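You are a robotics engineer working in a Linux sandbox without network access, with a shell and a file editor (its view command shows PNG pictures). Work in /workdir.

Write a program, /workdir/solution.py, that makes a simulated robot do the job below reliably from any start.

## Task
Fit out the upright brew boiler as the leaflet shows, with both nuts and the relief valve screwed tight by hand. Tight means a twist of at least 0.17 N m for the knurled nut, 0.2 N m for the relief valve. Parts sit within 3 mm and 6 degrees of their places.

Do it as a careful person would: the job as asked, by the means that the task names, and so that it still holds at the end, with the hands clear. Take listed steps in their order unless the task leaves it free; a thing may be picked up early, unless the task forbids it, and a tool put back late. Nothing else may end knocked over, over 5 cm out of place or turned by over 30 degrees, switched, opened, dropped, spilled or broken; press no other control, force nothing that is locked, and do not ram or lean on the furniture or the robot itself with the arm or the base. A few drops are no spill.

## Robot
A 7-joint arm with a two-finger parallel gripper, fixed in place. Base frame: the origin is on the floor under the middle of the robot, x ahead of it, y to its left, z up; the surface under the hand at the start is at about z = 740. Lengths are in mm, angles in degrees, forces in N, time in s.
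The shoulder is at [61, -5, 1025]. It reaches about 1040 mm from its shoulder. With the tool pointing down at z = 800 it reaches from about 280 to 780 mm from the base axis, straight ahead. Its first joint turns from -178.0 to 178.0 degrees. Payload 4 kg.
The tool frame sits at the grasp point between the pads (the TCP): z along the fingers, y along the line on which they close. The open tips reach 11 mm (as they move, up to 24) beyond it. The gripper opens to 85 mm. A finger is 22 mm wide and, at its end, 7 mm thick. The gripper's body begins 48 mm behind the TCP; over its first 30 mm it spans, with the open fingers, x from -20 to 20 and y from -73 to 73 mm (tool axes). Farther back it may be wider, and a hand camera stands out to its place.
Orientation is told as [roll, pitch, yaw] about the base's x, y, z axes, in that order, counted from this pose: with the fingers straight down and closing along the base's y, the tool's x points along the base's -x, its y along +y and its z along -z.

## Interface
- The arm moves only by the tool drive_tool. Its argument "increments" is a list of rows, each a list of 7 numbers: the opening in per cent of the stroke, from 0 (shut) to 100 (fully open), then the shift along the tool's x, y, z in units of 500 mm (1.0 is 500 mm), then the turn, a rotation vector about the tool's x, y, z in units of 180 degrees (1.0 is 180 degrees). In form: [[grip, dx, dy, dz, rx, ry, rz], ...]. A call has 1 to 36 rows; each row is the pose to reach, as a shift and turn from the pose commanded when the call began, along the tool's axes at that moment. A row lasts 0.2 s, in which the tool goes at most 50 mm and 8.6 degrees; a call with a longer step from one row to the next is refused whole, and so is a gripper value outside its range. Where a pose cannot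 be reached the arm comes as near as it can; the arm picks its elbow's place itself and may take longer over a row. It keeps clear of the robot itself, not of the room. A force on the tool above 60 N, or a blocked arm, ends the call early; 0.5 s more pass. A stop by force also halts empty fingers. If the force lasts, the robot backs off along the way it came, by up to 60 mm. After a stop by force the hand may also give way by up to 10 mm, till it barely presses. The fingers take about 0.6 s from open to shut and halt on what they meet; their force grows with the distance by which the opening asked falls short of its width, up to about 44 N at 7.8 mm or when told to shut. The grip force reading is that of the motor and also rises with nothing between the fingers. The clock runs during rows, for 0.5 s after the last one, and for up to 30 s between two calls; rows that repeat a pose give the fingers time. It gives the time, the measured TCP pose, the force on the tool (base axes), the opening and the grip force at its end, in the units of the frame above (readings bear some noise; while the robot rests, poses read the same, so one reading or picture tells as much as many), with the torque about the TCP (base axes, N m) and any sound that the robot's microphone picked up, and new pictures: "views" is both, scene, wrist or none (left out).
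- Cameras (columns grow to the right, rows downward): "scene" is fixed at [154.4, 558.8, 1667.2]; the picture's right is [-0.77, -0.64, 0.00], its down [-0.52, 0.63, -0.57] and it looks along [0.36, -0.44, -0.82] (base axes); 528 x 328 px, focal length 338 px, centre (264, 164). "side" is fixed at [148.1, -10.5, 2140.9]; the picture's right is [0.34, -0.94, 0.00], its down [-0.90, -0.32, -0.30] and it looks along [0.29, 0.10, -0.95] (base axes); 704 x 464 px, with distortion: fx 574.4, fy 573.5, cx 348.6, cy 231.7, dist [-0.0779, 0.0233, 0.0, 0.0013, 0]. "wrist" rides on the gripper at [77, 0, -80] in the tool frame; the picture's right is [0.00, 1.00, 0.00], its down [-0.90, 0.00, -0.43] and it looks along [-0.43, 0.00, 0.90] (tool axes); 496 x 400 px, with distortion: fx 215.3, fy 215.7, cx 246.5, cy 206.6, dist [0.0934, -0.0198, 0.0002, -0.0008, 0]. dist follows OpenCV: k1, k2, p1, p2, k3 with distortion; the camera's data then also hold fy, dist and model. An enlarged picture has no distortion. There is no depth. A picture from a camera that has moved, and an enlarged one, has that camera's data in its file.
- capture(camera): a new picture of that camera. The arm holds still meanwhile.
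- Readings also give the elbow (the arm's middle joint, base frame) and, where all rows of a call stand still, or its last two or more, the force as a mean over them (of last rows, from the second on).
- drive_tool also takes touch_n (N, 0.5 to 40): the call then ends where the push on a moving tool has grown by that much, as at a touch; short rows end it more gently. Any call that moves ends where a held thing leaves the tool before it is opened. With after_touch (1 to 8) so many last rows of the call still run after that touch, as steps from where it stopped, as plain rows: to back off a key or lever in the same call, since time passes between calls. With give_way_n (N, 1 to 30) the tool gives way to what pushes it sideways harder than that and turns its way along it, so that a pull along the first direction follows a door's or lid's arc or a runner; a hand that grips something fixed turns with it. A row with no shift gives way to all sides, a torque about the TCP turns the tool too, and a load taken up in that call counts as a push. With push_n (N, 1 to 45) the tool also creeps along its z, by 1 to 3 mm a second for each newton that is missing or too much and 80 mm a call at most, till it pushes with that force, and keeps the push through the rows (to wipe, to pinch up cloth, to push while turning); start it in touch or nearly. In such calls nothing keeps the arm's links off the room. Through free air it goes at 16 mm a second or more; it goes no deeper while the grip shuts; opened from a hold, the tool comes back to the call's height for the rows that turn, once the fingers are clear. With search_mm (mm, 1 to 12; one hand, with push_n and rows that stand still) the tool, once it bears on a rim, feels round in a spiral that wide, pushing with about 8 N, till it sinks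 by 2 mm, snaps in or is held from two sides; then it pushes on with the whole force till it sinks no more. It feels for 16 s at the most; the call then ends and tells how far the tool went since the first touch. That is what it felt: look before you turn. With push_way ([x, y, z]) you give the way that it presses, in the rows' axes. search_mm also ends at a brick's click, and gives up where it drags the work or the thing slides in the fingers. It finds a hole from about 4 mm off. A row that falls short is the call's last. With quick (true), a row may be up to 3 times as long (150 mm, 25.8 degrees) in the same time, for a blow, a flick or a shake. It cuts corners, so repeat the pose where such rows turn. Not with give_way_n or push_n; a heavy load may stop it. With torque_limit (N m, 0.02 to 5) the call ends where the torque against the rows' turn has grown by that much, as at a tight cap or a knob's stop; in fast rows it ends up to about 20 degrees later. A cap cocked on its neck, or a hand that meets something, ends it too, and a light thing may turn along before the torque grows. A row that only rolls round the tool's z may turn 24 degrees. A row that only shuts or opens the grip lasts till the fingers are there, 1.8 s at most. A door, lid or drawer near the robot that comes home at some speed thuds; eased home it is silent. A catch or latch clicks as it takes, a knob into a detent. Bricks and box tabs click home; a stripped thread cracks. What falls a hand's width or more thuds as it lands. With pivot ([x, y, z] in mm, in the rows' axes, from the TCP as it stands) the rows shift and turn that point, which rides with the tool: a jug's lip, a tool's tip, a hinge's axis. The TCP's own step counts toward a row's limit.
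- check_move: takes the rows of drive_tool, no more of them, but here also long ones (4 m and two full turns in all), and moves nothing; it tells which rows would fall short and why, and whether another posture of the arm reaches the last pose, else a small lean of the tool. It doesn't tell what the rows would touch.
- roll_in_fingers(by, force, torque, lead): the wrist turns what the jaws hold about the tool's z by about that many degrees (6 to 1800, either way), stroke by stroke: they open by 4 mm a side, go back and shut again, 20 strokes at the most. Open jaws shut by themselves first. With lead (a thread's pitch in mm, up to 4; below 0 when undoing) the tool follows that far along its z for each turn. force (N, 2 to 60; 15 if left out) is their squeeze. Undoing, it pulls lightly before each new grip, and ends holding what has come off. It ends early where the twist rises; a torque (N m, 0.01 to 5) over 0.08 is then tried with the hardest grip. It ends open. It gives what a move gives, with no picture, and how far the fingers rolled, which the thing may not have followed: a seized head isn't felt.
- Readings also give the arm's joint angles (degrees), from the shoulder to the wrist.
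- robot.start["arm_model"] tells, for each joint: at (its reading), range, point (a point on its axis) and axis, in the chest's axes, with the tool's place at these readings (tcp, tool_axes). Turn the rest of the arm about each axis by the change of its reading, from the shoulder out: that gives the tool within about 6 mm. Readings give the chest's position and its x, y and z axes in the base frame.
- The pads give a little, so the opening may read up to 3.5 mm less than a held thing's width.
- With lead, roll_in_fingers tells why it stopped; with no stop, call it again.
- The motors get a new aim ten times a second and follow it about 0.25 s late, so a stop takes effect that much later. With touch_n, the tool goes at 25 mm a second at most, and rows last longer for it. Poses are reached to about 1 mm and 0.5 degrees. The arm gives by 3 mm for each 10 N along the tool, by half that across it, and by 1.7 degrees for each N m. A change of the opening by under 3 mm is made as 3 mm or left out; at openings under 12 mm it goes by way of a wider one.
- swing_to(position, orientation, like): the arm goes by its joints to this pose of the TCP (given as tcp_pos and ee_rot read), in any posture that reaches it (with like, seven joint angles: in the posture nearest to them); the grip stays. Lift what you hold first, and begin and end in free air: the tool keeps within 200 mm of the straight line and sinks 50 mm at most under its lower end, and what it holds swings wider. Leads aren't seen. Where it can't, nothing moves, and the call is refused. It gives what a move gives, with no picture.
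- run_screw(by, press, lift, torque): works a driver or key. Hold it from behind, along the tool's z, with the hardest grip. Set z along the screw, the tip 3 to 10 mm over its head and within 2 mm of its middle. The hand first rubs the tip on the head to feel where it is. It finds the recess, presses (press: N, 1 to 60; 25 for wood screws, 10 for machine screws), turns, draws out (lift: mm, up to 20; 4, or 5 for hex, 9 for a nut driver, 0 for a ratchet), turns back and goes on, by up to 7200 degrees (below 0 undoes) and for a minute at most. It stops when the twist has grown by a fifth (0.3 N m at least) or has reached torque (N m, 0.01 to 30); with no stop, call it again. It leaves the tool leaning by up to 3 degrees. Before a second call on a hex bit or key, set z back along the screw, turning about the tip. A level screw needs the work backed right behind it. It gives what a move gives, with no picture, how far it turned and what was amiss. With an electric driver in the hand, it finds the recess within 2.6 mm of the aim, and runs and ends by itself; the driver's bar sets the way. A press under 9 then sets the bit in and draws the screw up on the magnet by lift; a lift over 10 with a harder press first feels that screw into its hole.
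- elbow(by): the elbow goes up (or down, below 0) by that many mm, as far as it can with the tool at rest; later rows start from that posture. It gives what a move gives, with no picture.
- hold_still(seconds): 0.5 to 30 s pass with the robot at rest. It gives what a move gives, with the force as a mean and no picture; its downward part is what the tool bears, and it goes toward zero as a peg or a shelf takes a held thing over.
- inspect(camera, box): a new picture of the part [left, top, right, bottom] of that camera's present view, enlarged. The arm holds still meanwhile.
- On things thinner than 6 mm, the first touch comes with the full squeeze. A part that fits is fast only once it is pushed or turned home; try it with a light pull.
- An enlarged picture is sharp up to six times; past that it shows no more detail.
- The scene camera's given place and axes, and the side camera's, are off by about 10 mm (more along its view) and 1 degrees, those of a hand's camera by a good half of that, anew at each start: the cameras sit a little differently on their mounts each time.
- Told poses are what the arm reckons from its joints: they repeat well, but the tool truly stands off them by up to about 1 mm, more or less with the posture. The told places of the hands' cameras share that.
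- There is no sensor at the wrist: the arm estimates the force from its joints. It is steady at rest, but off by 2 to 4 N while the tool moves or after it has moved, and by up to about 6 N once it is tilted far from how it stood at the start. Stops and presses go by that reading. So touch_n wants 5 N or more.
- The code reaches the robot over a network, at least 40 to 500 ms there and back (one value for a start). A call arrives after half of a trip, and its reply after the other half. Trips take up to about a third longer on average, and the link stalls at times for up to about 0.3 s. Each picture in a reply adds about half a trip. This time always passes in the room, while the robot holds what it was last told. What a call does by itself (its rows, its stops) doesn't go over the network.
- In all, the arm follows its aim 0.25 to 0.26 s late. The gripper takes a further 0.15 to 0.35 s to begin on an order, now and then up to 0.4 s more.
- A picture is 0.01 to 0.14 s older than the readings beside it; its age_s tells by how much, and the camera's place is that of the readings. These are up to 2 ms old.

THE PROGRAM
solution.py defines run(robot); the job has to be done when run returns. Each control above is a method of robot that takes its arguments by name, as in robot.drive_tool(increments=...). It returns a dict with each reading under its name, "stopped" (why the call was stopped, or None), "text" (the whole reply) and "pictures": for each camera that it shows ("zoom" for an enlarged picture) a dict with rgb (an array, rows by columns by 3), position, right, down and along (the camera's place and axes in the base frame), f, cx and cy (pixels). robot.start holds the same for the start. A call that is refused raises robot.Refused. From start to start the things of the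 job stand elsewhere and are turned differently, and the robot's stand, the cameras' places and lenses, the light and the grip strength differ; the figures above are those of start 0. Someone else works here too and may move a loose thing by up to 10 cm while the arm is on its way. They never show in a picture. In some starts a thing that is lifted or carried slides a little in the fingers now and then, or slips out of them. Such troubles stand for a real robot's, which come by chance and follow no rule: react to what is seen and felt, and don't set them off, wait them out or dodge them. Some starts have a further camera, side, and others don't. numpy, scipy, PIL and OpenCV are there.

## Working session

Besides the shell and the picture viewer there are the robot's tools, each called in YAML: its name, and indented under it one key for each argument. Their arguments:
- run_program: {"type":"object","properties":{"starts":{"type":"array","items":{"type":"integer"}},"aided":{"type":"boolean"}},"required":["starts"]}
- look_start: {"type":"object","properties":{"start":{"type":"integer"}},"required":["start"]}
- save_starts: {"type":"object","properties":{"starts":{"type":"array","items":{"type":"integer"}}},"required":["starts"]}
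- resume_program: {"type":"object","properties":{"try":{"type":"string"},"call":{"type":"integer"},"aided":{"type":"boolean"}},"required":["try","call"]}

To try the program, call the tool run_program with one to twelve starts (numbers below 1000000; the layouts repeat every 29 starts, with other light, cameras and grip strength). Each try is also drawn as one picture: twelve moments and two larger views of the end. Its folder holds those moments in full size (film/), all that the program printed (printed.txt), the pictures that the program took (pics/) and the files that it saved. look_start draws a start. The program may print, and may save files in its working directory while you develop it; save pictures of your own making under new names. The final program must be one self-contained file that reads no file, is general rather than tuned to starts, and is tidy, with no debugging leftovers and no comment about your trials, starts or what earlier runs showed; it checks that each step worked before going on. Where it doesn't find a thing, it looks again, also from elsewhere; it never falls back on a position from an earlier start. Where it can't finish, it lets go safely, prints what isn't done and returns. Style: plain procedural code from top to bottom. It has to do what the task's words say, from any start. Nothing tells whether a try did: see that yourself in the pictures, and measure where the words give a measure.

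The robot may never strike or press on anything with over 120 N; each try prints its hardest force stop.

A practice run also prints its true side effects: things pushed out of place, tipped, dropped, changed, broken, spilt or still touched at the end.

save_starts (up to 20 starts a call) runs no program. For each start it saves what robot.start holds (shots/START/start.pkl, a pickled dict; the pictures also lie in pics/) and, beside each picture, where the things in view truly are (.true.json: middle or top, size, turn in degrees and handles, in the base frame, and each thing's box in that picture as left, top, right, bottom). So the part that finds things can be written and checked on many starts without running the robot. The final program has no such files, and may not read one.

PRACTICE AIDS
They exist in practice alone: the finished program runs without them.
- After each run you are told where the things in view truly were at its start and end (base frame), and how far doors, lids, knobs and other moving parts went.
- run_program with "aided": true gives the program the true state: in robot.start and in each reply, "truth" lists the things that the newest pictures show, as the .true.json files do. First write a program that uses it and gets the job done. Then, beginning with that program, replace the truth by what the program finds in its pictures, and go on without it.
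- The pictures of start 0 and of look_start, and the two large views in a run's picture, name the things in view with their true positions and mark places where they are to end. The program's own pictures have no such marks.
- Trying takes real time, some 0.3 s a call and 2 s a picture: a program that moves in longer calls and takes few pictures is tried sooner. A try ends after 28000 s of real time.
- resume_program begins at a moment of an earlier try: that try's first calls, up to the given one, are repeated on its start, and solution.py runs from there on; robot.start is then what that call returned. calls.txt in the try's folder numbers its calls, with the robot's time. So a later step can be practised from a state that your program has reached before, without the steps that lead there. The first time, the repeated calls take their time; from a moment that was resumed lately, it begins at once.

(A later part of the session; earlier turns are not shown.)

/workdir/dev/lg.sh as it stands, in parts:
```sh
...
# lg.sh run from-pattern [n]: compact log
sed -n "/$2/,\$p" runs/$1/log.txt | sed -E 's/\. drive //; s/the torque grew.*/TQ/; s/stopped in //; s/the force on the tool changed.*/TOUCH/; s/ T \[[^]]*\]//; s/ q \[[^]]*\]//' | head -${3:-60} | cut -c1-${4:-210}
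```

```bash
cd /workdir && tail -30 runs/006_start0/printed.txt | cut -c1-600; echo ======; tail -40 runs/007_start0/printed.txt | cut -c1-400; tail -40 runs/006_start0/solution.py
```

```text
Traceback (most recent call last):
  File "solution.py", line 106, in run
    move(q-[0,0,10],R,step=2,touch_n=5); st('touch'); zoom('nut touch',q-[0,0,20],30); tr('knurled nut')
    ~~~~^^^^^^^^^^^^^^^^^^^^^^^^^^^^^^^
  File "solution.py", line 32, in move
    r=note(S.robot.drive_tool(increments=[[float(v) for v in q] for q in rows],**kw))
           ~~~~~~~~~~~~~~~~~~^^^^^^^^^^^^^^^^^^^^^^^^^^^^^^^^^^^^^^^^^^^^^^^^^^^^^^^
Refused: the rows must be a list of 1 to 36 entries
======
    r=S.r; print(tag,r['t'],r['tcp_pos'],r['ee_rot'],'F',r['force'],'T',r['wrist_torque'],'gap',r['finger_gap'],r['gripper_force'],r['stopped'],[l for l in r['text'].split('\n') if not any(l.startswith(k) for k in('t:','tcp_pos','ee_rot','force','mean force','wrist_t','finger_gap','gripper_f','joint','elbow','chest'))])
def tr(name):
    print('   truth',[(t['centre'],t['yaw'],t['tilt'],t['foot_top_z']) for t in S.truth[name]])
def exact(p,R):
    move(p,R,hold=1)
    for i in range(3):
        if np.linalg.norm(pose()[0]-p)<.25: break
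        move(p,R,hold=1)
def over(p,yaw,z=980):
    p0,Ra=pose(); move([p0[0],p0[1],z]); R=rz(yaw)@R0
    y0=S.r['ee_rot'][2]
    move([p[0],p[1],z],R); return R
def pick(name,p,yaw,width,zt,squeeze,z=930):
    R=over(p,yaw,z); move(pose()[0],grip=(width+14)/.85,hold=2)
    q=np.array([p[0],p[1],zt+tip(width)]); exact(q+[0,0,15],R); exact(q,R); st('at '+name)
    move(q,R,grip=max(0,(width-squeeze)/.85),hold=3); st('shut'); move(q+[0,0,60],R,step=15); st('lift'); zoom('held '+name,pose()[0]+[0,0,-18],max(width*.9,25)); tr(name)
    return R
def run(robot):
    setup(robot)
    B=np.array([587.64,161.75]); by=20.82
    def on(x,y,z): return np.r_[B+(rz(by)@[x,y,0])[:2],z]
    swing([500,300,980],rz(0)@R0,like_for([500,300],0))
    pick('flange gasket',[573.3,465.8],12.94,54,754.5,3)
    R=over(on(-22,0,0),by-90); q=on(-22,0,866+.5+tip(54))
    exact(q+[0,0,35],R); zoom('gasket over',q,60); st('over')
    move(q,R,step=3,touch_n=6); st('down'); move(pose()[0],grip=66/.85,hold=3); move(q+[0,0,70],R); zoom('gasket on',q-[0,0,20],60); tr('flange gasket')
    pick('coiled heating element',[606.84,-188.95],30.44-90,54,827,54,z=990)
    R=over(on(-22,0,0),by-90,1020); q=on(-22,0,868.5+1+tip(54))
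    exact(q+[0,0,100],R); st('over'); move(q+[0,0,35],R,step=5,touch_n=6); st('in'); exact(q+[0,0,35],R); zoom('el over',q,60)
    move(q-[0,0,3],R,step=3,touch_n=6); st('down'); move(pose()[0],grip=66/.85,hold=3); move(q+[0,0,70],R); zoom('el on',q-[0,0,10],60); tr('coiled heating element')
    for n,s in (([350.5,418],1),([392.8,314],-1)):
        pick('knurled nut',n,-60,24.5,742,25)
        R=over(on(-22,36*s,0),by-90,960); q=on(-22,36*s,893+2+tip(25))
        exact(q+[0,0,8],R); zoom('nut over',q-[0,0,20],30); st('over')
        move(q-[0,0,10],R,step=2,touch_n=5); st('touch'); zoom('nut touch',q-[0,0,20],30); tr('knurled nut')
        for k in range(6):
            note(robot.roll_in_fingers(by=720,force=15,torque=.3,lead=1.0)); st('roll'); zoom('nut roll',q-[0,0,20],30); tr('knurled nut')
            if k==0: print(S.r['text'])
            if pose()[0][2]<q[2]-22 or 'twist' in S.r['text']: break
    save()
```

```bash
cd /workdir && grep -h -i -E "sound|crack|thud|click" runs/012_start*/log.txt | sed -E 's/.*(\[.[a-zA-Z].*)/\1/' | sort | uniq -c | sort -rn | head; sed -n '/> tighten first nut/,$p' runs/012_start19/log.txt | grep -A1 torque_limit | sed -E 's/\. drive //; s/the torque grew.*/TQ/; s/stopped in //' | cut -c1-200 | grep -v '^--' | sed -n 25,80p
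```

```text
 415.8 #183     n=19 g=0.0 {'torque_limit': 0.9} -> [726.9, 148.3, 904.5] [0.2, -0.3, 75.7] gap 23.9 F [1.7, -0.4, 2.4] T [0.04, 0.23, 0.2] q [  21   63   36   32  -32   91 -107]  
 421.9 #184     n=1 g=33.0  -> [726.9, 148.3, 904.5] [0.2, -0.3, 75.5] gap 33.2 F [0.5, 0.1, 2.5] T [0.12, -0.07, 0.08] q [  21   63   36   32  -32   91 -107]  
 432.9 #190     n=19 g=0.0 {'torque_limit': 0.9} -> [727.1, 148.7, 904.7] [0.0, 0.1, 76.1] gap 23.9 F [3.7, -1.7, 2.5] T [0.33, 0.38, 0.19] q [  22   64   43   32  -38   92 -105]  
 439.1 #191     n=1 g=33.0  -> [727.1, 148.7, 904.7] [0.0, 0.1, 76.0] gap 33.2 F [3.2, -1.2, 2.5] T [0.28, 0.38, 0.07] q [  22   64   43   32  -38   92 -105]  
 446.3 #194     n=19 g=0.0 {'torque_limit': 0.9} -> [727.1, 148.5, 904.6] [0.0, 0.1, 75.5] gap 23.9 F [2.2, -2.9, 2.4] T [0.55, 0.34, 0.19] q [  20   63   34   32  -30   90 -108]  
 452.5 #195     n=1 g=33.0  -> [727.1, 148.5, 904.6] [0.0, 0.1, 75.5] gap 33.2 F [2.6, -2.8, 2.3] T [0.56, 0.42, 0.08] q [  20   63   34   32  -30   90 -108]  
 460.0 #198     n=19 g=0.0 {'torque_limit': 0.9} -> [727.2, 149.0, 904.6] [-0.2, -0.1, 75.7] gap 24.5 F [2.7, -3.1, 1.5] T [0.53, 0.29, 0.1] q [  22   63   40   32  -35   91 -106]  
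 466.6 #199     n=1 g=33.0  -> [727.3, 148.9, 904.7] [0.3, -0.1, 75.7] gap 33.2 F [4.3, -2.4, 1.8] T [0.32, 0.6, -0.05] q [  21   64   40   31  -35   92 -106]  
 474.2 #202     n=19 g=0.0 {'torque_limit': 0.9} -> [727.3, 148.6, 904.4] [0.1, 0.3, 75.4] gap 24.5 F [1.3, -3.2, 4.1] T [0.32, 0.17, 0.1] q [  21   63   36   31  -31   91 -108]  
 480.4 #203     n=1 g=33.0  -> [727.2, 148.7, 904.4] [0.1, 0.0, 75.5] gap 33.2 F [0.6, -0.3, 2.6] T [0.21, 0.03, 0.04] q [  21   63   36   32  -31   91 -108]  
 488.1 #206     n=19 g=0.0 {'torque_limit': 0.9} -> [727.3, 149.0, 904.5] [0.0, 0.2, 75.6] gap 24.5 F [1.1, -0.6, 1.9] T [0.18, 0.11, 0.08] q [  21   63   38   32  -33   91 -107]  
 494.2 #207     n=1 g=33.0  -> [727.3, 148.9, 904.4] [0.0, 0.2, 75.6] gap 33.2 F [0.8, -1.0, 1.8] T [0.15, 0.04, 0.03] q [  21   63   38   32  -33   91 -107]  
 560.8 #237     n=19 g=0.0 {'torque_limit': 0.9} -> [727.6, 149.6, 904.8] [0.2, 0.0, 75.7] gap 24.5 F [1.5, -1.1, 2.1] T [0.24, 0.11, 0.02] q [  20   63   34   31  -30   91 -108]  
 567.0 #238     n=1 g=33.0  -> [728.4, 149.0, 904.2] [0.2, 0.0, 75.7] gap 33.2 F [2.6, -1.0, 2.0] T [0.21, 0.35, 0.05] q [  20   63   34   30  -30   91 -108]  
 576.8 #243     n=19 g=0.0 {'torque_limit': 0.9} -> [727.3, 149.0, 905.0] [-0.1, -0.2, 75.8] gap 24.5 F [4.6, -1.2, 2.7] T [0.27, 0.59, 0.05] q [  21   63   37   32  -32   90 -107]  
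 582.9 #244     n=1 g=33.0  -> [727.3, 149.0, 905.0] [-0.1, -0.2, 75.8] gap 33.2 F [3.8, -1.4, 2.7] T [0.27, 0.55, -0.01] q [  21   63   37   32  -32   90 -107]  
 590.5 #247     n=19 g=0.0 {'torque_limit': 0.9} -> [727.2, 148.8, 905.1] [0.1, 0.0, 75.3] gap 24.5 F [1.6, -1.2, 1.8] T [0.35, 0.2, 0.06] q [  22   64   42   32  -37   92 -106]  
 596.6 #248     n=1 g=33.0  -> [727.2, 148.8, 905.2] [0.1, 0.0, 75.2] gap 33.2 F [1.9, -1.2, 1.7] T [0.36, 0.29, 0.06] q [  22   64   42   32  -37   92 -106]  
 606.5 #253     n=19 g=0.0 {'torque_limit': 0.9} -> [727.3, 149.1, 904.1] [0.0, -0.2, 75.6] gap 24.5 F [1.7, -0.1, 2.0] T [0.07, 0.17, 0.08] q [  20   62   33   32  -29   90 -108]  
 612.7 #254     n=1 g=33.0  -> [727.1, 149.2, 903.4] [0.0, 0.1, 75.5] gap 33.2 F [2.9, 0.1, 2.2] T [0.05, 0.31, 0.08] q [  20   63   34   32  -29   90 -108]  
 620.2 #257     n=19 g=0.0 {'torque_limit': 0.9} -> [727.3, 148.7, 904.3] [0.0, 0.0, 75.5] gap 24.5 F [0.6, -0.8, 1.7] T [-0.09, 0.39, -0.05] q [  19   62   29   32  -25   90 -109]  
 626.4 #258     n=1 g=33.0  -> [727.3, 148.7, 904.2] [0.0, 0.0, 75.5] gap 33.2 F [1.3, -0.3, 2.2] T [0.15, 0.21, 0.05] q [  19   62   29   32  -25   90 -109]  
 634.0 #261     n=19 g=0.0 {'torque_limit': 0.9} -> [727.3, 148.8, 904.3] [0.1, 0.0, 75.7] gap 24.5 F [2.0, 0.3, 3.7] T [0.09, 0.33, -0.12] q [  19   62   30   31  -26   90 -109]  
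 640.1 #262     n=1 g=33.0  -> [727.3, 148.8, 904.3] [0.1, 0.0, 75.7] gap 33.2 F [2.4, 0.2, 3.5] T [0.08, 0.43, -0.04] q [  19   62   30   31  -26   90 -109]  
 648.0 #265     n=19 g=0.0 {'torque_limit': 0.9} -> [727.3, 149.0, 904.6] [0.0, 0.0, 75.7] gap 24.5 F [1.8, -0.2, 2.7] T [0.14, 0.11, -0.13] q [  20   62   31   32  -27   90 -108]  
 654.2 #266     n=1 g=33.0  -> [727.3, 149.0, 904.6] [0.0, 0.0, 75.7] gap 33.2 F [1.2, -0.6, 2.6] T [0.1, 0.19, -0.02] q [  20   62   31   32  -27   90 -108]  
 661.5 #269     n=19 g=0.0 {'torque_limit': 0.9} -> [727.2, 148.7, 904.4] [0.1, 0.0, 75.4] gap 24.5 F [2.7, -2.1, 1.6] T [0.3, 0.28, 0.0] q [  19   62   30   31  -26   90 -109]  
 667.7 #270     n=1 g=33.0  -> [727.3, 148.7, 904.4] [0.1, 0.0, 75.4] gap 33.2 F [2.9, -1.9, 1.7] T [0.29, 0.38, 0.08] q [  19   62   30   31  -26   90 -109]  
 675.2 #273     n=19 g=0.0 {'torque_limit': 0.9} -> [727.5, 148.4, 904.3] [0.3, 0.2, 75.6] gap 24.5 F [1.4, -2.2, 2.4] T [0.45, 0.3, 0.05] q [  19   63   28   30  -25   90 -109]  
 681.4 #274     n=1 g=33.0  -> [727.6, 148.9, 903.7] [0.3, 0.1, 75.6] gap 33.2 F [3.0, -0.2, 2.6] T [0.18, 0.4, 0.13] q [  19   63   28   30  -25   90 -109]  
 688.9 #277     n=19 g=0.0 {'torque_limit': 0.9} -> [727.5, 149.1, 904.2] [0.0, 0.1, 75.5] gap 24.5 F [2.1, -0.6, 4.0] T [0.42, 0.28, -0.07] q [  20   62   31   31  -27   90 -109]  
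 695.1 #278     n=1 g=33.0  -> [727.6, 149.1, 904.3] [0.0, 0.1, 75.5] gap 33.2 F [1.7, -1.0, 4.0] T [0.4, 0.18, -0.02] q [  20   62   31   31  -27   90 -109]  
 702.6 #281     n=19 g=0.0 {'torque_limit': 0.9} -> [727.5, 149.1, 904.4] [-0.1, -0.1, 75.5] gap 24.5 F [4.0, 0.6, 2.4] T [0.06, 0.4, 0.02] q [  20   62   31   32  -27   90 -108]  
 708.8 #282     n=1 g=33.0  -> [727.5, 149.1, 904.4] [-0.1, -0.1, 75.5] gap 33.2 F [3.1, 0.1, 2.4] T [0.01, 0.35, 0.1] q [  20   62   31   32  -27   90 -108]  
 716.2 #285     n=19 g=0.0 {'torque_limit': 0.9} -> [727.5, 149.2, 904.9] [0.0, 0.1, 75.5] gap 24.8 F [0.7, -2.2, 2.9] T [0.53, 0.04, 0.04] q [  20   62   31   31  -27   90 -109]  
 722.9 #286     n=1 g=33.0  -> [727.3, 149.0, 904.1] [0.0, 0.1, 75.5] gap 33.2 F [2.2, -1.0, 1.3] T [0.34, 0.25, 0.13] q [  20   62   31   31  -27   90 -109]  
 730.4 #289     n=19 g=0.0 {'torque_limit': 0.9} -> [727.5, 148.8, 904.7] [0.1, 0.0, 75.7] gap 24.8 F [1.2, -2.1, 2.3] T [0.19, 0.11, -0.01] q [  20   62   30   31  -26   90 -109]  
 736.6 #290     n=1 g=33.0  -> [727.5, 148.9, 904.8] [0.1, 0.0, 75.7] gap 33.5 F [2.1, -0.9, 2.5] T [0.08, 0.23, 0.06] q [  20   62   30   31  -26   90 -109]  
 745.2 #294     n=19 g=0.0 {'torque_limit': 0.9} -> [727.3, 148.3, 904.3] [0.2, -0.2, 75.4] gap 24.8 F [2.3, 0.0, 2.5] T [0.02, 0.47, 0.02] q [  22   64   42   32  -37   92 -106]  
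 751.4 #295     n=1 g=33.0  -> [727.1, 149.0, 904.0] [0.2, -0.2, 75.5] gap 33.2 F [2.9, -0.2, 2.8] T [0.08, 0.39, 0.0] q [  22   64   42   32  -37   92 -106]  
 758.7 #298     n=19 g=0.0 {'torque_limit': 0.9} -> [727.3, 148.5, 904.2] [0.3, 0.0, 75.5] gap 24.8 F [4.1, -2.0, 3.5] T [0.37, 0.46, 0.01] q [  20   63   35   31  -31   91 -108]  
 764.9 #299     n=1 g=33.0  -> [727.2, 148.9, 904.0] [0.3, 0.0, 75.5] gap 33.5 F [4.2, -1.4, 3.8] T [0.33, 0.55, 0.08] q [  20   63   35   31  -31   91 -108]  
 772.3 #302     n=19 g=0.0 {'torque_limit': 0.9} -> [727.2, 148.4, 904.2] [0.0, -0.1, 75.7] gap 24.8 F [0.5, -0.3, 1.8] T [0.2, 0.16, 0.07] q [  21   63   38   32  -34   91 -106]  
 778.5 #303     n=1 g=33.0  -> [727.1, 148.4, 904.2] [0.0, -0.1, 75.7] gap 33.5 F [0.6, -0.4, 0.9] T [0.21, 0.08, 0.08] q [  21   63   38   32  -34   91 -106]  
 786.0 #306     n=19 g=0.0 {'torque_limit': 0.9} -> [726.9, 148.7, 904.2] [0.0, -0.3, 75.5] gap 24.8 F [3.0, -0.2, 4.2] T [0.25, 0.25, 0.05] q [  22   63   41   33  -36   91 -106]  
 792.1 #307     n=1 g=33.0  -> [726.9, 148.7, 904.2] [0.0, -0.3, 75.5] gap 33.5 F [2.4, -0.3, 4.2] T [0.23, 0.24, 0.07] q [  22   63   41   33  -36   91 -106]  
 801.0 #311     n=19 g=0.0 {'torque_limit': 0.9} -> [727.2, 148.5, 904.4] [-0.1, 0.0, 75.6] gap 24.8 F [2.6, 1.0, 2.8] T [0.19, 0.43, 0.08] q [  22   63   40   32  -35   91 -106]  
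 807.2 #312     n=1 g=33.0  -> [728.2, 148.1, 904.6] [-0.1, 0.0, 75.5] gap 33.5 F [2.7, -0.1, 2.6] T [0.18, 0.43, 0.13] q [  22   63   40   32  -35   91 -106]  
 871.8 #341     n=19 g=0.0 {'torque_limit': 0.9} -> [727.3, 148.9, 904.6] [0.0, -0.2, 75.9] gap 24.8 F [1.0, 0.1, 1.8] T [0.0, 0.09, 0.03] q [  22   63   39   32  -34   91 -106]  
 878.3 #342     n=1 g=33.0  -> [727.2, 148.9, 904.5] [0.0, -0.2, 75.9] gap 33.5 F [1.2, 0.4, 1.3] T [0.01, 0.17, 0.05] q [  22   63   39   32  -34   91 -106]  
 888.7 #347     n=19 g=0.0 {'torque_limit': 0.9} -> [726.5, 147.7, 904.2] [-0.3, 0.3, 75.5] gap 24.8 F [1.2, -3.3, 3.9] T [0.29, 0.37, 0.04] q [  23   63   43   33  -37   91 -105]  
 895.2 #348     n=1 g=33.0  -> [726.2, 148.5, 903.7] [-0.3, 0.3, 75.5] gap 33.5 F [2.4, -0.6, 4.7] T [0.14, 0.29, 0.08] q [  23   63   43   33  -37   91 -105]  
 906.4 #354     n=19 g=0.0 {'torque_limit': 0.9} -> [727.1, 149.3, 904.5] [0.0, -0.1, 75.8] gap 24.8 F [3.7, 0.3, 3.5] T [0.05, 0.01, -0.1] q [  22   63   42   32  -37   91 -106]  
 912.7 #355     n=1 g=33.0  -> [726.9, 149.5, 903.3] [0.1, -0.1, 75.6] gap 33.5 F [3.1, -1.5, 2.2] T [0.41, 0.46, -0.02] q [  22   64   42   32  -37   92 -106]  
 920.1 #358     n=19 g=0.0 {'torque_limit': 0.9} -> [727.1, 149.1, 904.3] [-0.1, -0.1, 75.5] gap 24.8 F [5.4, -0.1, 3.4] T [-0.09, 0.4, 0.06] q [  21   62   34   32  -30   90 -108]  
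 926.3 #359     n=1 g=33.0  -> [726.4, 149.2, 903.7] [0.4, -0.1, 75.5] gap 33.5 F [1.8, 0.3, 3.2] T [0.02, 0.25, 0.11] q [  20   63   34   32  -30   91 -108]  
```

```bash
cd /workdir && ls && wc -l src/*.py && cat src/5_handling.py
```

```text
dev
pics
runs
shots
solution.py
src
start0
tmp
  251 src/1_shapes.py
  252 src/2_arm.py
  250 src/3_camera.py
  271 src/4_survey.py
  442 src/5_handling.py
 1466 total
# ---------------------------------------------------------------- the job, part by part

def hold(height, width, depths, leans, turns=None, squeeze=STROKE):
    """Where the pads take a part: how high, across what width, how far the tips pass, at what leans and turns."""
    return SimpleNamespace(height=height, width=width, depths=depths, leans=leans, turns=turns or ALL_ROUND,
                           squeeze=squeeze)


def step(holds, seat, entry, slack, turning=(), parent="boiler", thread=None):
    """How a part goes in.

    It is lowered by "entry" onto its seat (given in its parent's frame) and may be let go "slack" above that.
    "holds" put it in, those under "turning" only stand it up. A screwed part has a "thread".
    """
    return SimpleNamespace(holds=holds, seat=seat, entry=entry, slack=slack, turning=turning, parent=parent,
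                           thread=thread)


ATTEMPTS = 6
STROKE_STEP = 7.8
SMALL_LEANS = (0, 6, -6, 12, -12, 18, -18)
ACROSS = {90: 0, 270: 0, 70: 0.8, 110: 0.8, 250: 0.8, 290: 0.8}
ALL_ROUND = dict.fromkeys(range(0, 360, 15), 0)
NUT_HOLDS = [hold(6, 24, (4, 2), SMALL_LEANS + (28, -28))]
NUT_TURNING = [hold(6, 24, (4, 8), (45, -45))]
NUT_THREAD = SimpleNamespace(tips=2.5, width=24, turns=6, torque=0.17)
ELEMENT_TURNING = [hold(height, 30, (11, 7), (-50, -62, -75, -90, -105, 75, 90, 105)) for height in (52, 40)]
VALVE_TURNING = [hold(35, 23, (8, 5, 3.5), (-45, -60, -75, -90, -105, 60, 75, 90, 105))]
VALVE_THREAD = SimpleNamespace(tips=31, width=23, turns=6, torque=0.2)
STEPS = {
    "gasket": step([hold(1.4, 54, (3.4, 2, 0.8), SMALL_LEANS, ACROSS, 3)], (PORT_X, 0, FLANGE_TOP), 33, 4.5),
    "heating element": step([hold(90.5, 54, (3, 1), SMALL_LEANS, ACROSS)], (PORT_X, 0, 43.2), 92, 2.5, ELEMENT_TURNING),
    "first nut": step(NUT_HOLDS, (PORT_X, STUD_Y, 138), 20, 9, NUT_TURNING, thread=NUT_THREAD),
    "second nut": step(NUT_HOLDS, (PORT_X, -STUD_Y, 138), 20, 9, NUT_TURNING, thread=NUT_THREAD),
    "thermostat probe": step([hold(60, 13.8, (8, 4), SMALL_LEANS + (-45, -60))], (0, 0, 50.5), 50, 3,
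                             parent="heating element"),
    "copper washer": step([hold(1.1, 24, (3.1, 2, 0.6), SMALL_LEANS, squeeze=3)], (NIPPLE_X, 0, 127.7), 20, 4.5),
    "relief valve": step([hold(35, 23, (10, 7), SMALL_LEANS)], (NIPPLE_X, 0, 129), 18, 10, VALVE_TURNING,
                         thread=VALVE_THREAD)}


def seats(name):
    """The poses in which a part is fitted."""
    seat = state.things[STEPS[name].parent][1] @ frame(STEPS[name].seat)
    return [seat @ spin(turn) for turn in range(0, 360, PARTS[name].period or 15)]


def at_seat(name, pose, seat):
    """Whether a part at a pose sits within the leaflet's measures of a seat."""
    anchor, change = PARTS[name].anchor, inv(seat) @ pose
    return (norm(place(change, anchor) - anchor) < 2.5 and tilt_of(change) < 5
            and (PARTS[name].period != 180 or abs(wrap(yaw_of(change), 180)) < 5))


def note_fitted(name, seat):
    state.fitted[name] = inv(state.things["boiler"][1]) @ seat
    state.things[name] = PARTS[name], seat


# ---------------------------------------------------------------- choosing a grasp

def cheapest(options, extra):
    """Of (cost, option) pairs, the option that costs least with its extra cost, and that sum."""
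    best, least = None, np.inf
    for cost, option in sorted(options, key=lambda entry: entry[0]):
        if cost >= least:
            break
        total = cost + extra(option)
        if total < least:
            best, least = option, total
    return best, least


def crowding(goal, gaps, things):
    """What it costs to bring the hand to a pose along its fingers: 0 with room to spare, infinite without any."""
    tips = min(clearance(goal, gap, things, 2) for gap in gaps)
    if tips < 0.2:
        return np.inf
    sides = min(clearance(goal @ up(-back), max(gaps), things, 7) for back in (6, 20, 45))
    return np.inf if sides < 1.5 else 3 * max(0, 1.4 - tips) + 0.4 * (7 - sides)


def best_target(name, grasp, width, targets, entry, slack):
    """Which of the targets suits a part in a given grasp best (its index), and at what cost."""
    options = []
    for k, target in enumerate(targets):
        goal = up(slack) @ target @ inv(grasp)
        cost = strain(goal)
        if np.isfinite(cost):
            hover = up(entry - slack) @ goal
            options.append((cost + strain(leaned_to_reach(hover, goal[:3, 3]) if entry > 40 else hover), k))
    return cheapest(options, lambda k: crowding(up(slack) @ targets[k] @ inv(grasp), (width + 7,), surroundings(name)))


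def parking_places(name, attitude):
    """Poses on bare spots of the bench that are easy to reach, for a part in an attitude, turned any way."""
    model, pose = state.things.get(name) or (PARTS[name], tool())
    room = cv2.distanceTransform(np.pad(state.bare, 1).astype(np.uint8), cv2.DIST_L2, 3)[1:-1, 1:-1] * CELL
    for other, where in surroundings(name):
        if other.radius < 80:
            room = np.minimum(room, norm(GROUND - place(where, other.middle), axis=-1) - other.radius)
    merit = (np.minimum(room, 85) - 0.1 * abs(norm(GROUND[..., :2] - SHOULDER[:2], axis=-1) - 480)
             - 0.02 * norm(GROUND - pose[:3, 3], axis=-1) - 1000 * (room < model.radius + 12))
    targets = []
    for _ in range(6):
        spot = GROUND.reshape(-1, 3)[merit.argmax()]
        if merit.max() < -500:
            break
        merit = merit - 1000 * (norm(GROUND - spot, axis=-1) < 90)
        for turn in range(0, 360, 30):
            turned = spin(heading(spot)) @ attitude(turn)
            middle, lowest = place(turned, model.middle), place(turned, model.corners)[:, 2].min()
            targets.append(frame((*(spot - middle)[:2], TABLE - lowest)) @ turned)
    return targets


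def best_grasp(name, holds, targets, entry, slack, things):
    """The best way to take a part from among the things so that it can be brought to one of the targets, or None."""
    (model, pose), options = state.things[name], []
    for where in holds:
        for turn, tilt, depth in product(where.turns, where.leans, where.depths):
            goal = pose @ up(where.height) @ spin(turn) @ DOWN @ lean(tilt) @ up(depth - tip_reach(where.width))
            slant = tilt_of(goal @ DOWN)
            if slant < 60:
                cost = (strain(goal) + strain(within_reach(up(35) @ goal)) + abs(tilt) / 25 + slant / 60
                        + where.depths.index(depth) / 2 + where.turns[turn] + norm(turn_of(inv(tool()) @ goal)) / 300)
                options += [(cost + (spare < 12), SimpleNamespace(goal=goal, hold=where, spare=spare, flat=depth < 1))
                            for spare in ((7,) if depth < 1 else (12, 7))]

    def extra(plan):
        width = plan.hold.width
        if clearance(plan.goal, width + 2, [(model, pose)], 1) < 0.1:
            return np.inf
        cost = crowding(plan.goal, (width, width + plan.spare), things)
        if np.isinf(cost):
            return cost
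        return cost + best_target(name, inv(plan.goal) @ pose, width, targets, entry, slack)[1]

    return cheapest(options, extra)[0]


def plan_grasp(name):
    """A grasp in which a part can be fitted; else one to stand it up, or to lay it down better; or else None.

    Where there is no room otherwise, the fingers may brush other loose parts aside.
    """
    job = STEPS[name]
    attitudes = [None, spin] + [lambda turn: lean(PARTS[name].tilts[2]) @ spin(turn)] * bool(job.turning)
    for brushed, attitude in product(([name], set(PARTS) - set(state.fitted)), attitudes):
        things = surroundings(*brushed)
        if attitude is None:
            plan = best_grasp(name, job.holds, seats(name), job.entry, job.slack, things)
        else:
            plan = best_grasp(name, [*job.holds, *job.turning], parking_places(name, attitude), 25, 1, things)
        if plan:
            plan.parking = attitude
            return plan
    return None


# ---------------------------------------------------------------- taking a part

def look_at_part(name):
    """Measure a part's pose from close by, with the hand turned as it is likely to take it."""
    (model, pose), plan = state.things[name], plan_grasp(name)
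    middle = place(pose, model.middle)
    pictures = two_pictures(middle, model.radius, plan.goal if plan else spin(heading(middle) + 180) @ DOWN)
    explain(pictures, surroundings(name), [(model, pose)])
    pose, sure = locate(model, [place(pose, model.anchor)], pictures, surroundings(name), pose)
    if sure < 0.35:
        raise Trouble(f"the {name} is no longer where it was")
    state.things[name] = model, pose


def pick(name, plan):
    """Close the fingers on a part and lift it clear. For one that lies flat, the tips first feel for the bench."""
    model, pose = state.things[name]
    width = plan.hold.width
    grip(width + plan.spare)
    travel(within_reach(plan.goal @ up(-model.radius / 2 - 20)))
    settle(plan.goal @ up(-18))
    if glide(plan.goal @ up(5 * plan.flat), 2 if plan.flat else 4, touch_n=8):
        if norm((tool() - plan.goal)[:3, 3]) > 3.5:
            raise Trouble(f"the fingers met something on the way to the {name}")
        if not plan.flat:
            glide(up(0.5) @ tool())
    grasp = inv(tool()) @ pose
    grip(width - plan.hold.squeeze)
    if abs(state.reading["finger_gap"] - width + 0.2) > 2:
        raise Trouble(f"the fingers did not close on the {name}")
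    state.held, state.width = (model, grasp), state.reading["finger_gap"]
    del state.things[name]
    rise(55 if model is PROBE else 35)


def look_at_held():
    """Measure how the held part sits in the fingers, where it may have slid down or swung. False if it is not seen."""
    model, grasp = state.held
    anchor = place(tool() @ grasp, model.anchor)
    picture = snap_at(anchor, min(model.radius, 50) + 14)
    picture.hand, hand, trials = picture.hand[:1], picture.tool, []
    views, between_pads = views_of(model, anchor, [sort_colours(picture)]), (0, 0, tip_reach(state.width) - 6)
    for slide, swing in product((0, 3, 5, 7, 10), (0, 9, -9, 20, -20)):
        guess = nudge(hand @ grasp, np.r_[0, 0, -slide, swing * hand[:3, 1]], place(inv(grasp), between_pads))
        pose, support = fit(model, guess, views, (1, 1, 0.7, 0.3, 0.3, 1), round(2 + 1.2 * zoom_at(picture, anchor)))
        sure = cover(model, pose[None], views, True)[0] * (0.3 + 0.7 * support)
        trials.append((sure - 0.08 * (slide != 0) - 0.08 * (swing != 0), pose))
    sure, pose = max(trials, key=lambda trial: trial[0])
    if sure > 0.2:
        state.held = model, inv(hand) @ pose
    return sure > 0.2


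def let_go(name, spare):
    """Open the fingers, and draw them back from the part."""
    (model, grasp), state.held = state.held, None
    state.things[name] = model, tool() @ grasp
    grip(state.width + 8)
    if spare > 8:
        grip(state.width + spare)
    draw_back(22 + spare)


def park(name, attitude):
    """Set the held part down on a bare spot: in an attitude if that can be done, or else as it hangs."""
    look_at_held()
    hanging = frame(turn=turn_of(tool() @ state.held[1]))
    for way, slack in ((attitude, 1), (lambda turn: spin(turn) @ hanging, 4)):
        targets = parking_places(name, way)
        k, _ = best_target(name, state.held[1], state.width, targets, 25, slack)
        if k is not None:
            break
    else:
        raise Trouble(f"there is no place to set the {name} down")
    travel(up(20) @ targets[k] @ inv(state.held[1]))
    look_at_held()
    goal = targets[k] @ inv(state.held[1])
    settle(up(8) @ goal)
    if not glide(up(-12) @ goal, 2, touch_n=6) or tool()[2, 3] > goal[2, 3] + 5:
        raise Trouble(f"the {name} did not come to stand")
    let_go(name, 24)


def take(name):
    """Get a part into the fingers in a way in which it can be fitted, unless it sits in its place already."""
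    for _ in range(4):
        if name not in state.things:
            survey(name)
        look_at_part(name)
        for seat in seats(name):
            if at_seat(name, state.things[name][1], seat):
                note_fitted(name, seat)
                return
        plan = plan_grasp(name)
        if plan is None:
            raise Trouble(f"the {name} cannot be grasped as it lies")
        pick(name, plan)
        if plan.parking is None:
            return
        park(name, plan.parking)
    raise Trouble(f"the {name} would not stand up")


# ---------------------------------------------------------------- fitting a part

def look_at_boiler(name, turned):
    """Measure the boiler, and the part that the named one goes into, from straight above."""
    top = place(state.things["boiler"][1], (0, 0, FLANGE_TOP))
    goal = turned.copy()
    goal[:3, 3] = top + (0, 0, 215) - turned[:3, :3] @ state.camera[:3, 3]
    while min(clearance(goal, state.opening, surroundings()), load_clearance(goal, surroundings())) < 24:
        goal = up(10) @ goal
    travel(within_reach(goal))
    pictures = [snap_at(top, 78)]
    if not track_boiler(pictures, 10):
        raise Trouble("the boiler is no longer where it was")
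    parent = STEPS[name].parent
    if parent != "boiler":
        pose, _ = fit(*state.things[parent], pictures, (2, 2, 0.01, 0.01, 0.01, 2), 5, surroundings(parent, "boiler"))
        state.things[parent] = PARTS[parent], pose


def put_in(name):
    """Lower the held part until it bears on its seat, and let it go there. If it catches, look and try again."""
    job = STEPS[name]
    for aside in ((0, 0), (0, 0), (1.2, 0), (-1.2, 0), (0, 1.2), (0, -1.2)):
        k, _ = best_target(name, state.held[1], state.width, seats(name), job.entry, job.slack)
        if k is None:
            break
        look_at_boiler(name, seats(name)[k] @ inv(state.held[1]))
        if not look_at_held():
            break
        seated = seats(name)[k] @ inv(state.held[1])
        seated = frame(place(spin(yaw_of(seated @ DOWN)), (*aside, 0))) @ seated
        heights = np.linspace(job.entry, -7, min(37, round(job.entry / 2.4) + 4))
        way = [leaned_to_reach(up(height) @ seated, seated[:3, 3]) for height in heights]
        travel(way[0])
        settle(way[0])
        if drive(way[1:], touch_n=6) and tool()[2, 3] < seated[2, 3] + job.slack:
            let_go(name, 8)
            note_fitted(name, seats(name)[k])
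            return
        drive([pose for pose in way[::-3] if pose[2, 3] > tool()[2, 3]] + [way[0]])
    park(name, spin)
    raise Trouble(f"the {name} would not go in")


def strokes(name):
    """The longest clockwise run of tool poses round a screwed part, and how far the hand leans in it."""
    thread, seat, best = STEPS[name].thread, seats(name)[0][:3, 3], ([], 0)
    for tilt in (0, 6, 12, 18):
        height = thread.tips + 4 + 11 * np.sin(np.radians(tilt))
        grasp, run = up(height) @ DOWN @ lean(tilt) @ up(4 - tip_reach(thread.width)), []
        for turn in STROKE_STEP * np.arange(15, -16, -1):
            pose = frame(seat, (0, 0, heading(seat) + 180 + turn)) @ grasp
            free = np.isfinite(strain(pose)) and clearance(pose, thread.width + 9, surroundings(name), 2) > 1
            run = run + [pose] if free else []
            if len(run) > len(best[0]) * (1 if best[1] == tilt else 1.5):
                best = run, tilt
    if len(best[0]) < 7:
        raise Trouble(f"there is no room to turn the {name}")
    return best


def turn_hand(angles, leaning, **limits):
    """Turn the hand through counter-clockwise angles about the upright in its grasp, following a thread of 1 mm."""
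    start, about = tool(), (0, 0, tip_reach(state.opening) - 4)
    if leaning:
        return drive([nudge(start, np.array([0, 0, angle / 360, 0, 0, angle]), about) for angle in angles], **limits)
    return drive([start @ frame((0, 0, -angle / 360), (0, 0, -angle)) for angle in angles], **limits)


def ramp(first, last, step):
    return list(np.linspace(first, last, 1 + int(np.ceil(abs(last - first) / step)))[1:])


def tighten(name):
    """Screw a part down in strokes that end slowly, until it twists back hard enough in two of them running.

    The twist is what the torque on the hand falls by when the fingers open.
    """
    thread = STEPS[name].thread
    run, leaning = strokes(name)
    span, quick, firm = STROKE_STEP * (len(run) - 1), 7.9 if leaning else 23.5, 0
    grip(thread.width + 9)
    travel(within_reach(run[0] @ up(-25)))
    for _ in range(int(360 * (thread.turns + 2) / span) + 6):
        settle(run[0])
        grip(0)
        if abs(state.reading["finger_gap"] - thread.width) > 2.5:
            del state.fitted[name]
            raise Trouble(f"the {name} is not on its thread")
        angle = 40 if firm else span
        halted = turn_hand(ramp(0, 28 - angle, quick) + ramp(28 - angle, -angle, 4) + [-angle] * 3, leaning,
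                           torque_limit=0.9)
        pressed = state.reading["wrist_torque"][2]
        grip(thread.width + 9)
        firm = firm + 1 if halted or pressed - state.reading["wrist_torque"][2] > thread.torque + 0.05 else 0
        if firm == 2:
            draw_back(30)
            return
        back = wrap(yaw_of(run[0] @ DOWN) - yaw_of(tool() @ DOWN) - span / 2) + span / 2
        turn_hand(ramp(0, back, quick), leaning)
    raise Trouble(f"the {name} does not get tight")


def check(name):
    """See that a part sits in its place, by its edges and its colours."""
    model, seat = state.things[name]
    outward = heading(seat[:3, 3]) + 180
    turned = spin(outward + np.clip(wrap(yaw_of(tool() @ DOWN) - outward), -100, 100)) @ DOWN
    pictures = two_pictures(place(seat, model.anchor), min(model.radius, 50), turned)
    pose, support = fit(model, seat, pictures, (3, 3, 3, 3, 3, 6), 12, surroundings(name))
    looks = [look_up(picture, np.any([picture.masks[colour] for colour in model.palette], axis=0),
                     place(pose, model.skin)) for picture in pictures]
    coloured = np.concatenate([values[shown] for values, shown in looks] + [[0]]).mean()
    if support < 0.48 or coloured < 0.5 or not at_seat(name, pose, seat):
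        if not STEPS[name].thread:
            del state.fitted[name]
        raise Trouble(f"the {name} is not seen in its place")


# ---------------------------------------------------------------- the whole job

def recover():
    """Get the hand clear after a mishap."""
    if not state.held:
        grip(state.reading["finger_gap"] + 10)
    rise(100 if state.held else 60)
    joints = state.reading["joint angles"]
    if abs(joints[2]) > 120 or joints[5] < 0:
        rise(max(0, 1000 - tool()[2, 3]))
        unwind()


def install(name):
    """Do one step of the leaflet, looking at everything anew after each mishap. True if it is seen to be done."""
    for attempt in range(ATTEMPTS):
        try:
            if attempt:
                recover()
                survey(name)
            if name not in state.fitted and not state.held:
                take(name)
            if state.held:
                put_in(name)
            if STEPS[name].thread:
                tighten(name)
            check(name)
            return True
        except Trouble as trouble:
            print(f"Trouble with the {name}: {trouble}.")
    return False


def leave(name):
    """Set down what the hand still holds, and get it clear of everything."""
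    for _ in range(3):
        try:
            recover()
            if state.held:
                park(name, spin)
            return
        except Trouble as trouble:
            print(f"Trouble in clearing the hand: {trouble}.")
    if state.held:
        glide(up(TABLE - tool()[2, 3]) @ tool(), 4, touch_n=8)
        let_go(name, 24)


def run(robot):
    vars(state).update(robot=robot, reading=robot.start, lens=robot.start["pictures"]["wrist"], camera=CAMERA,
                       calibrated=False, cast=None, opening=STROKE, held=None, width=0, things={}, fitted={})
    unwind()
    undone = list(STEPS)
    for name in STEPS:
        if install(name):
            undone.remove(name)
        elif name not in state.fitted:
            break
    leave(name)
    print(f"Not done: {', '.join(undone)}." if undone else "The boiler is fitted out.")
```

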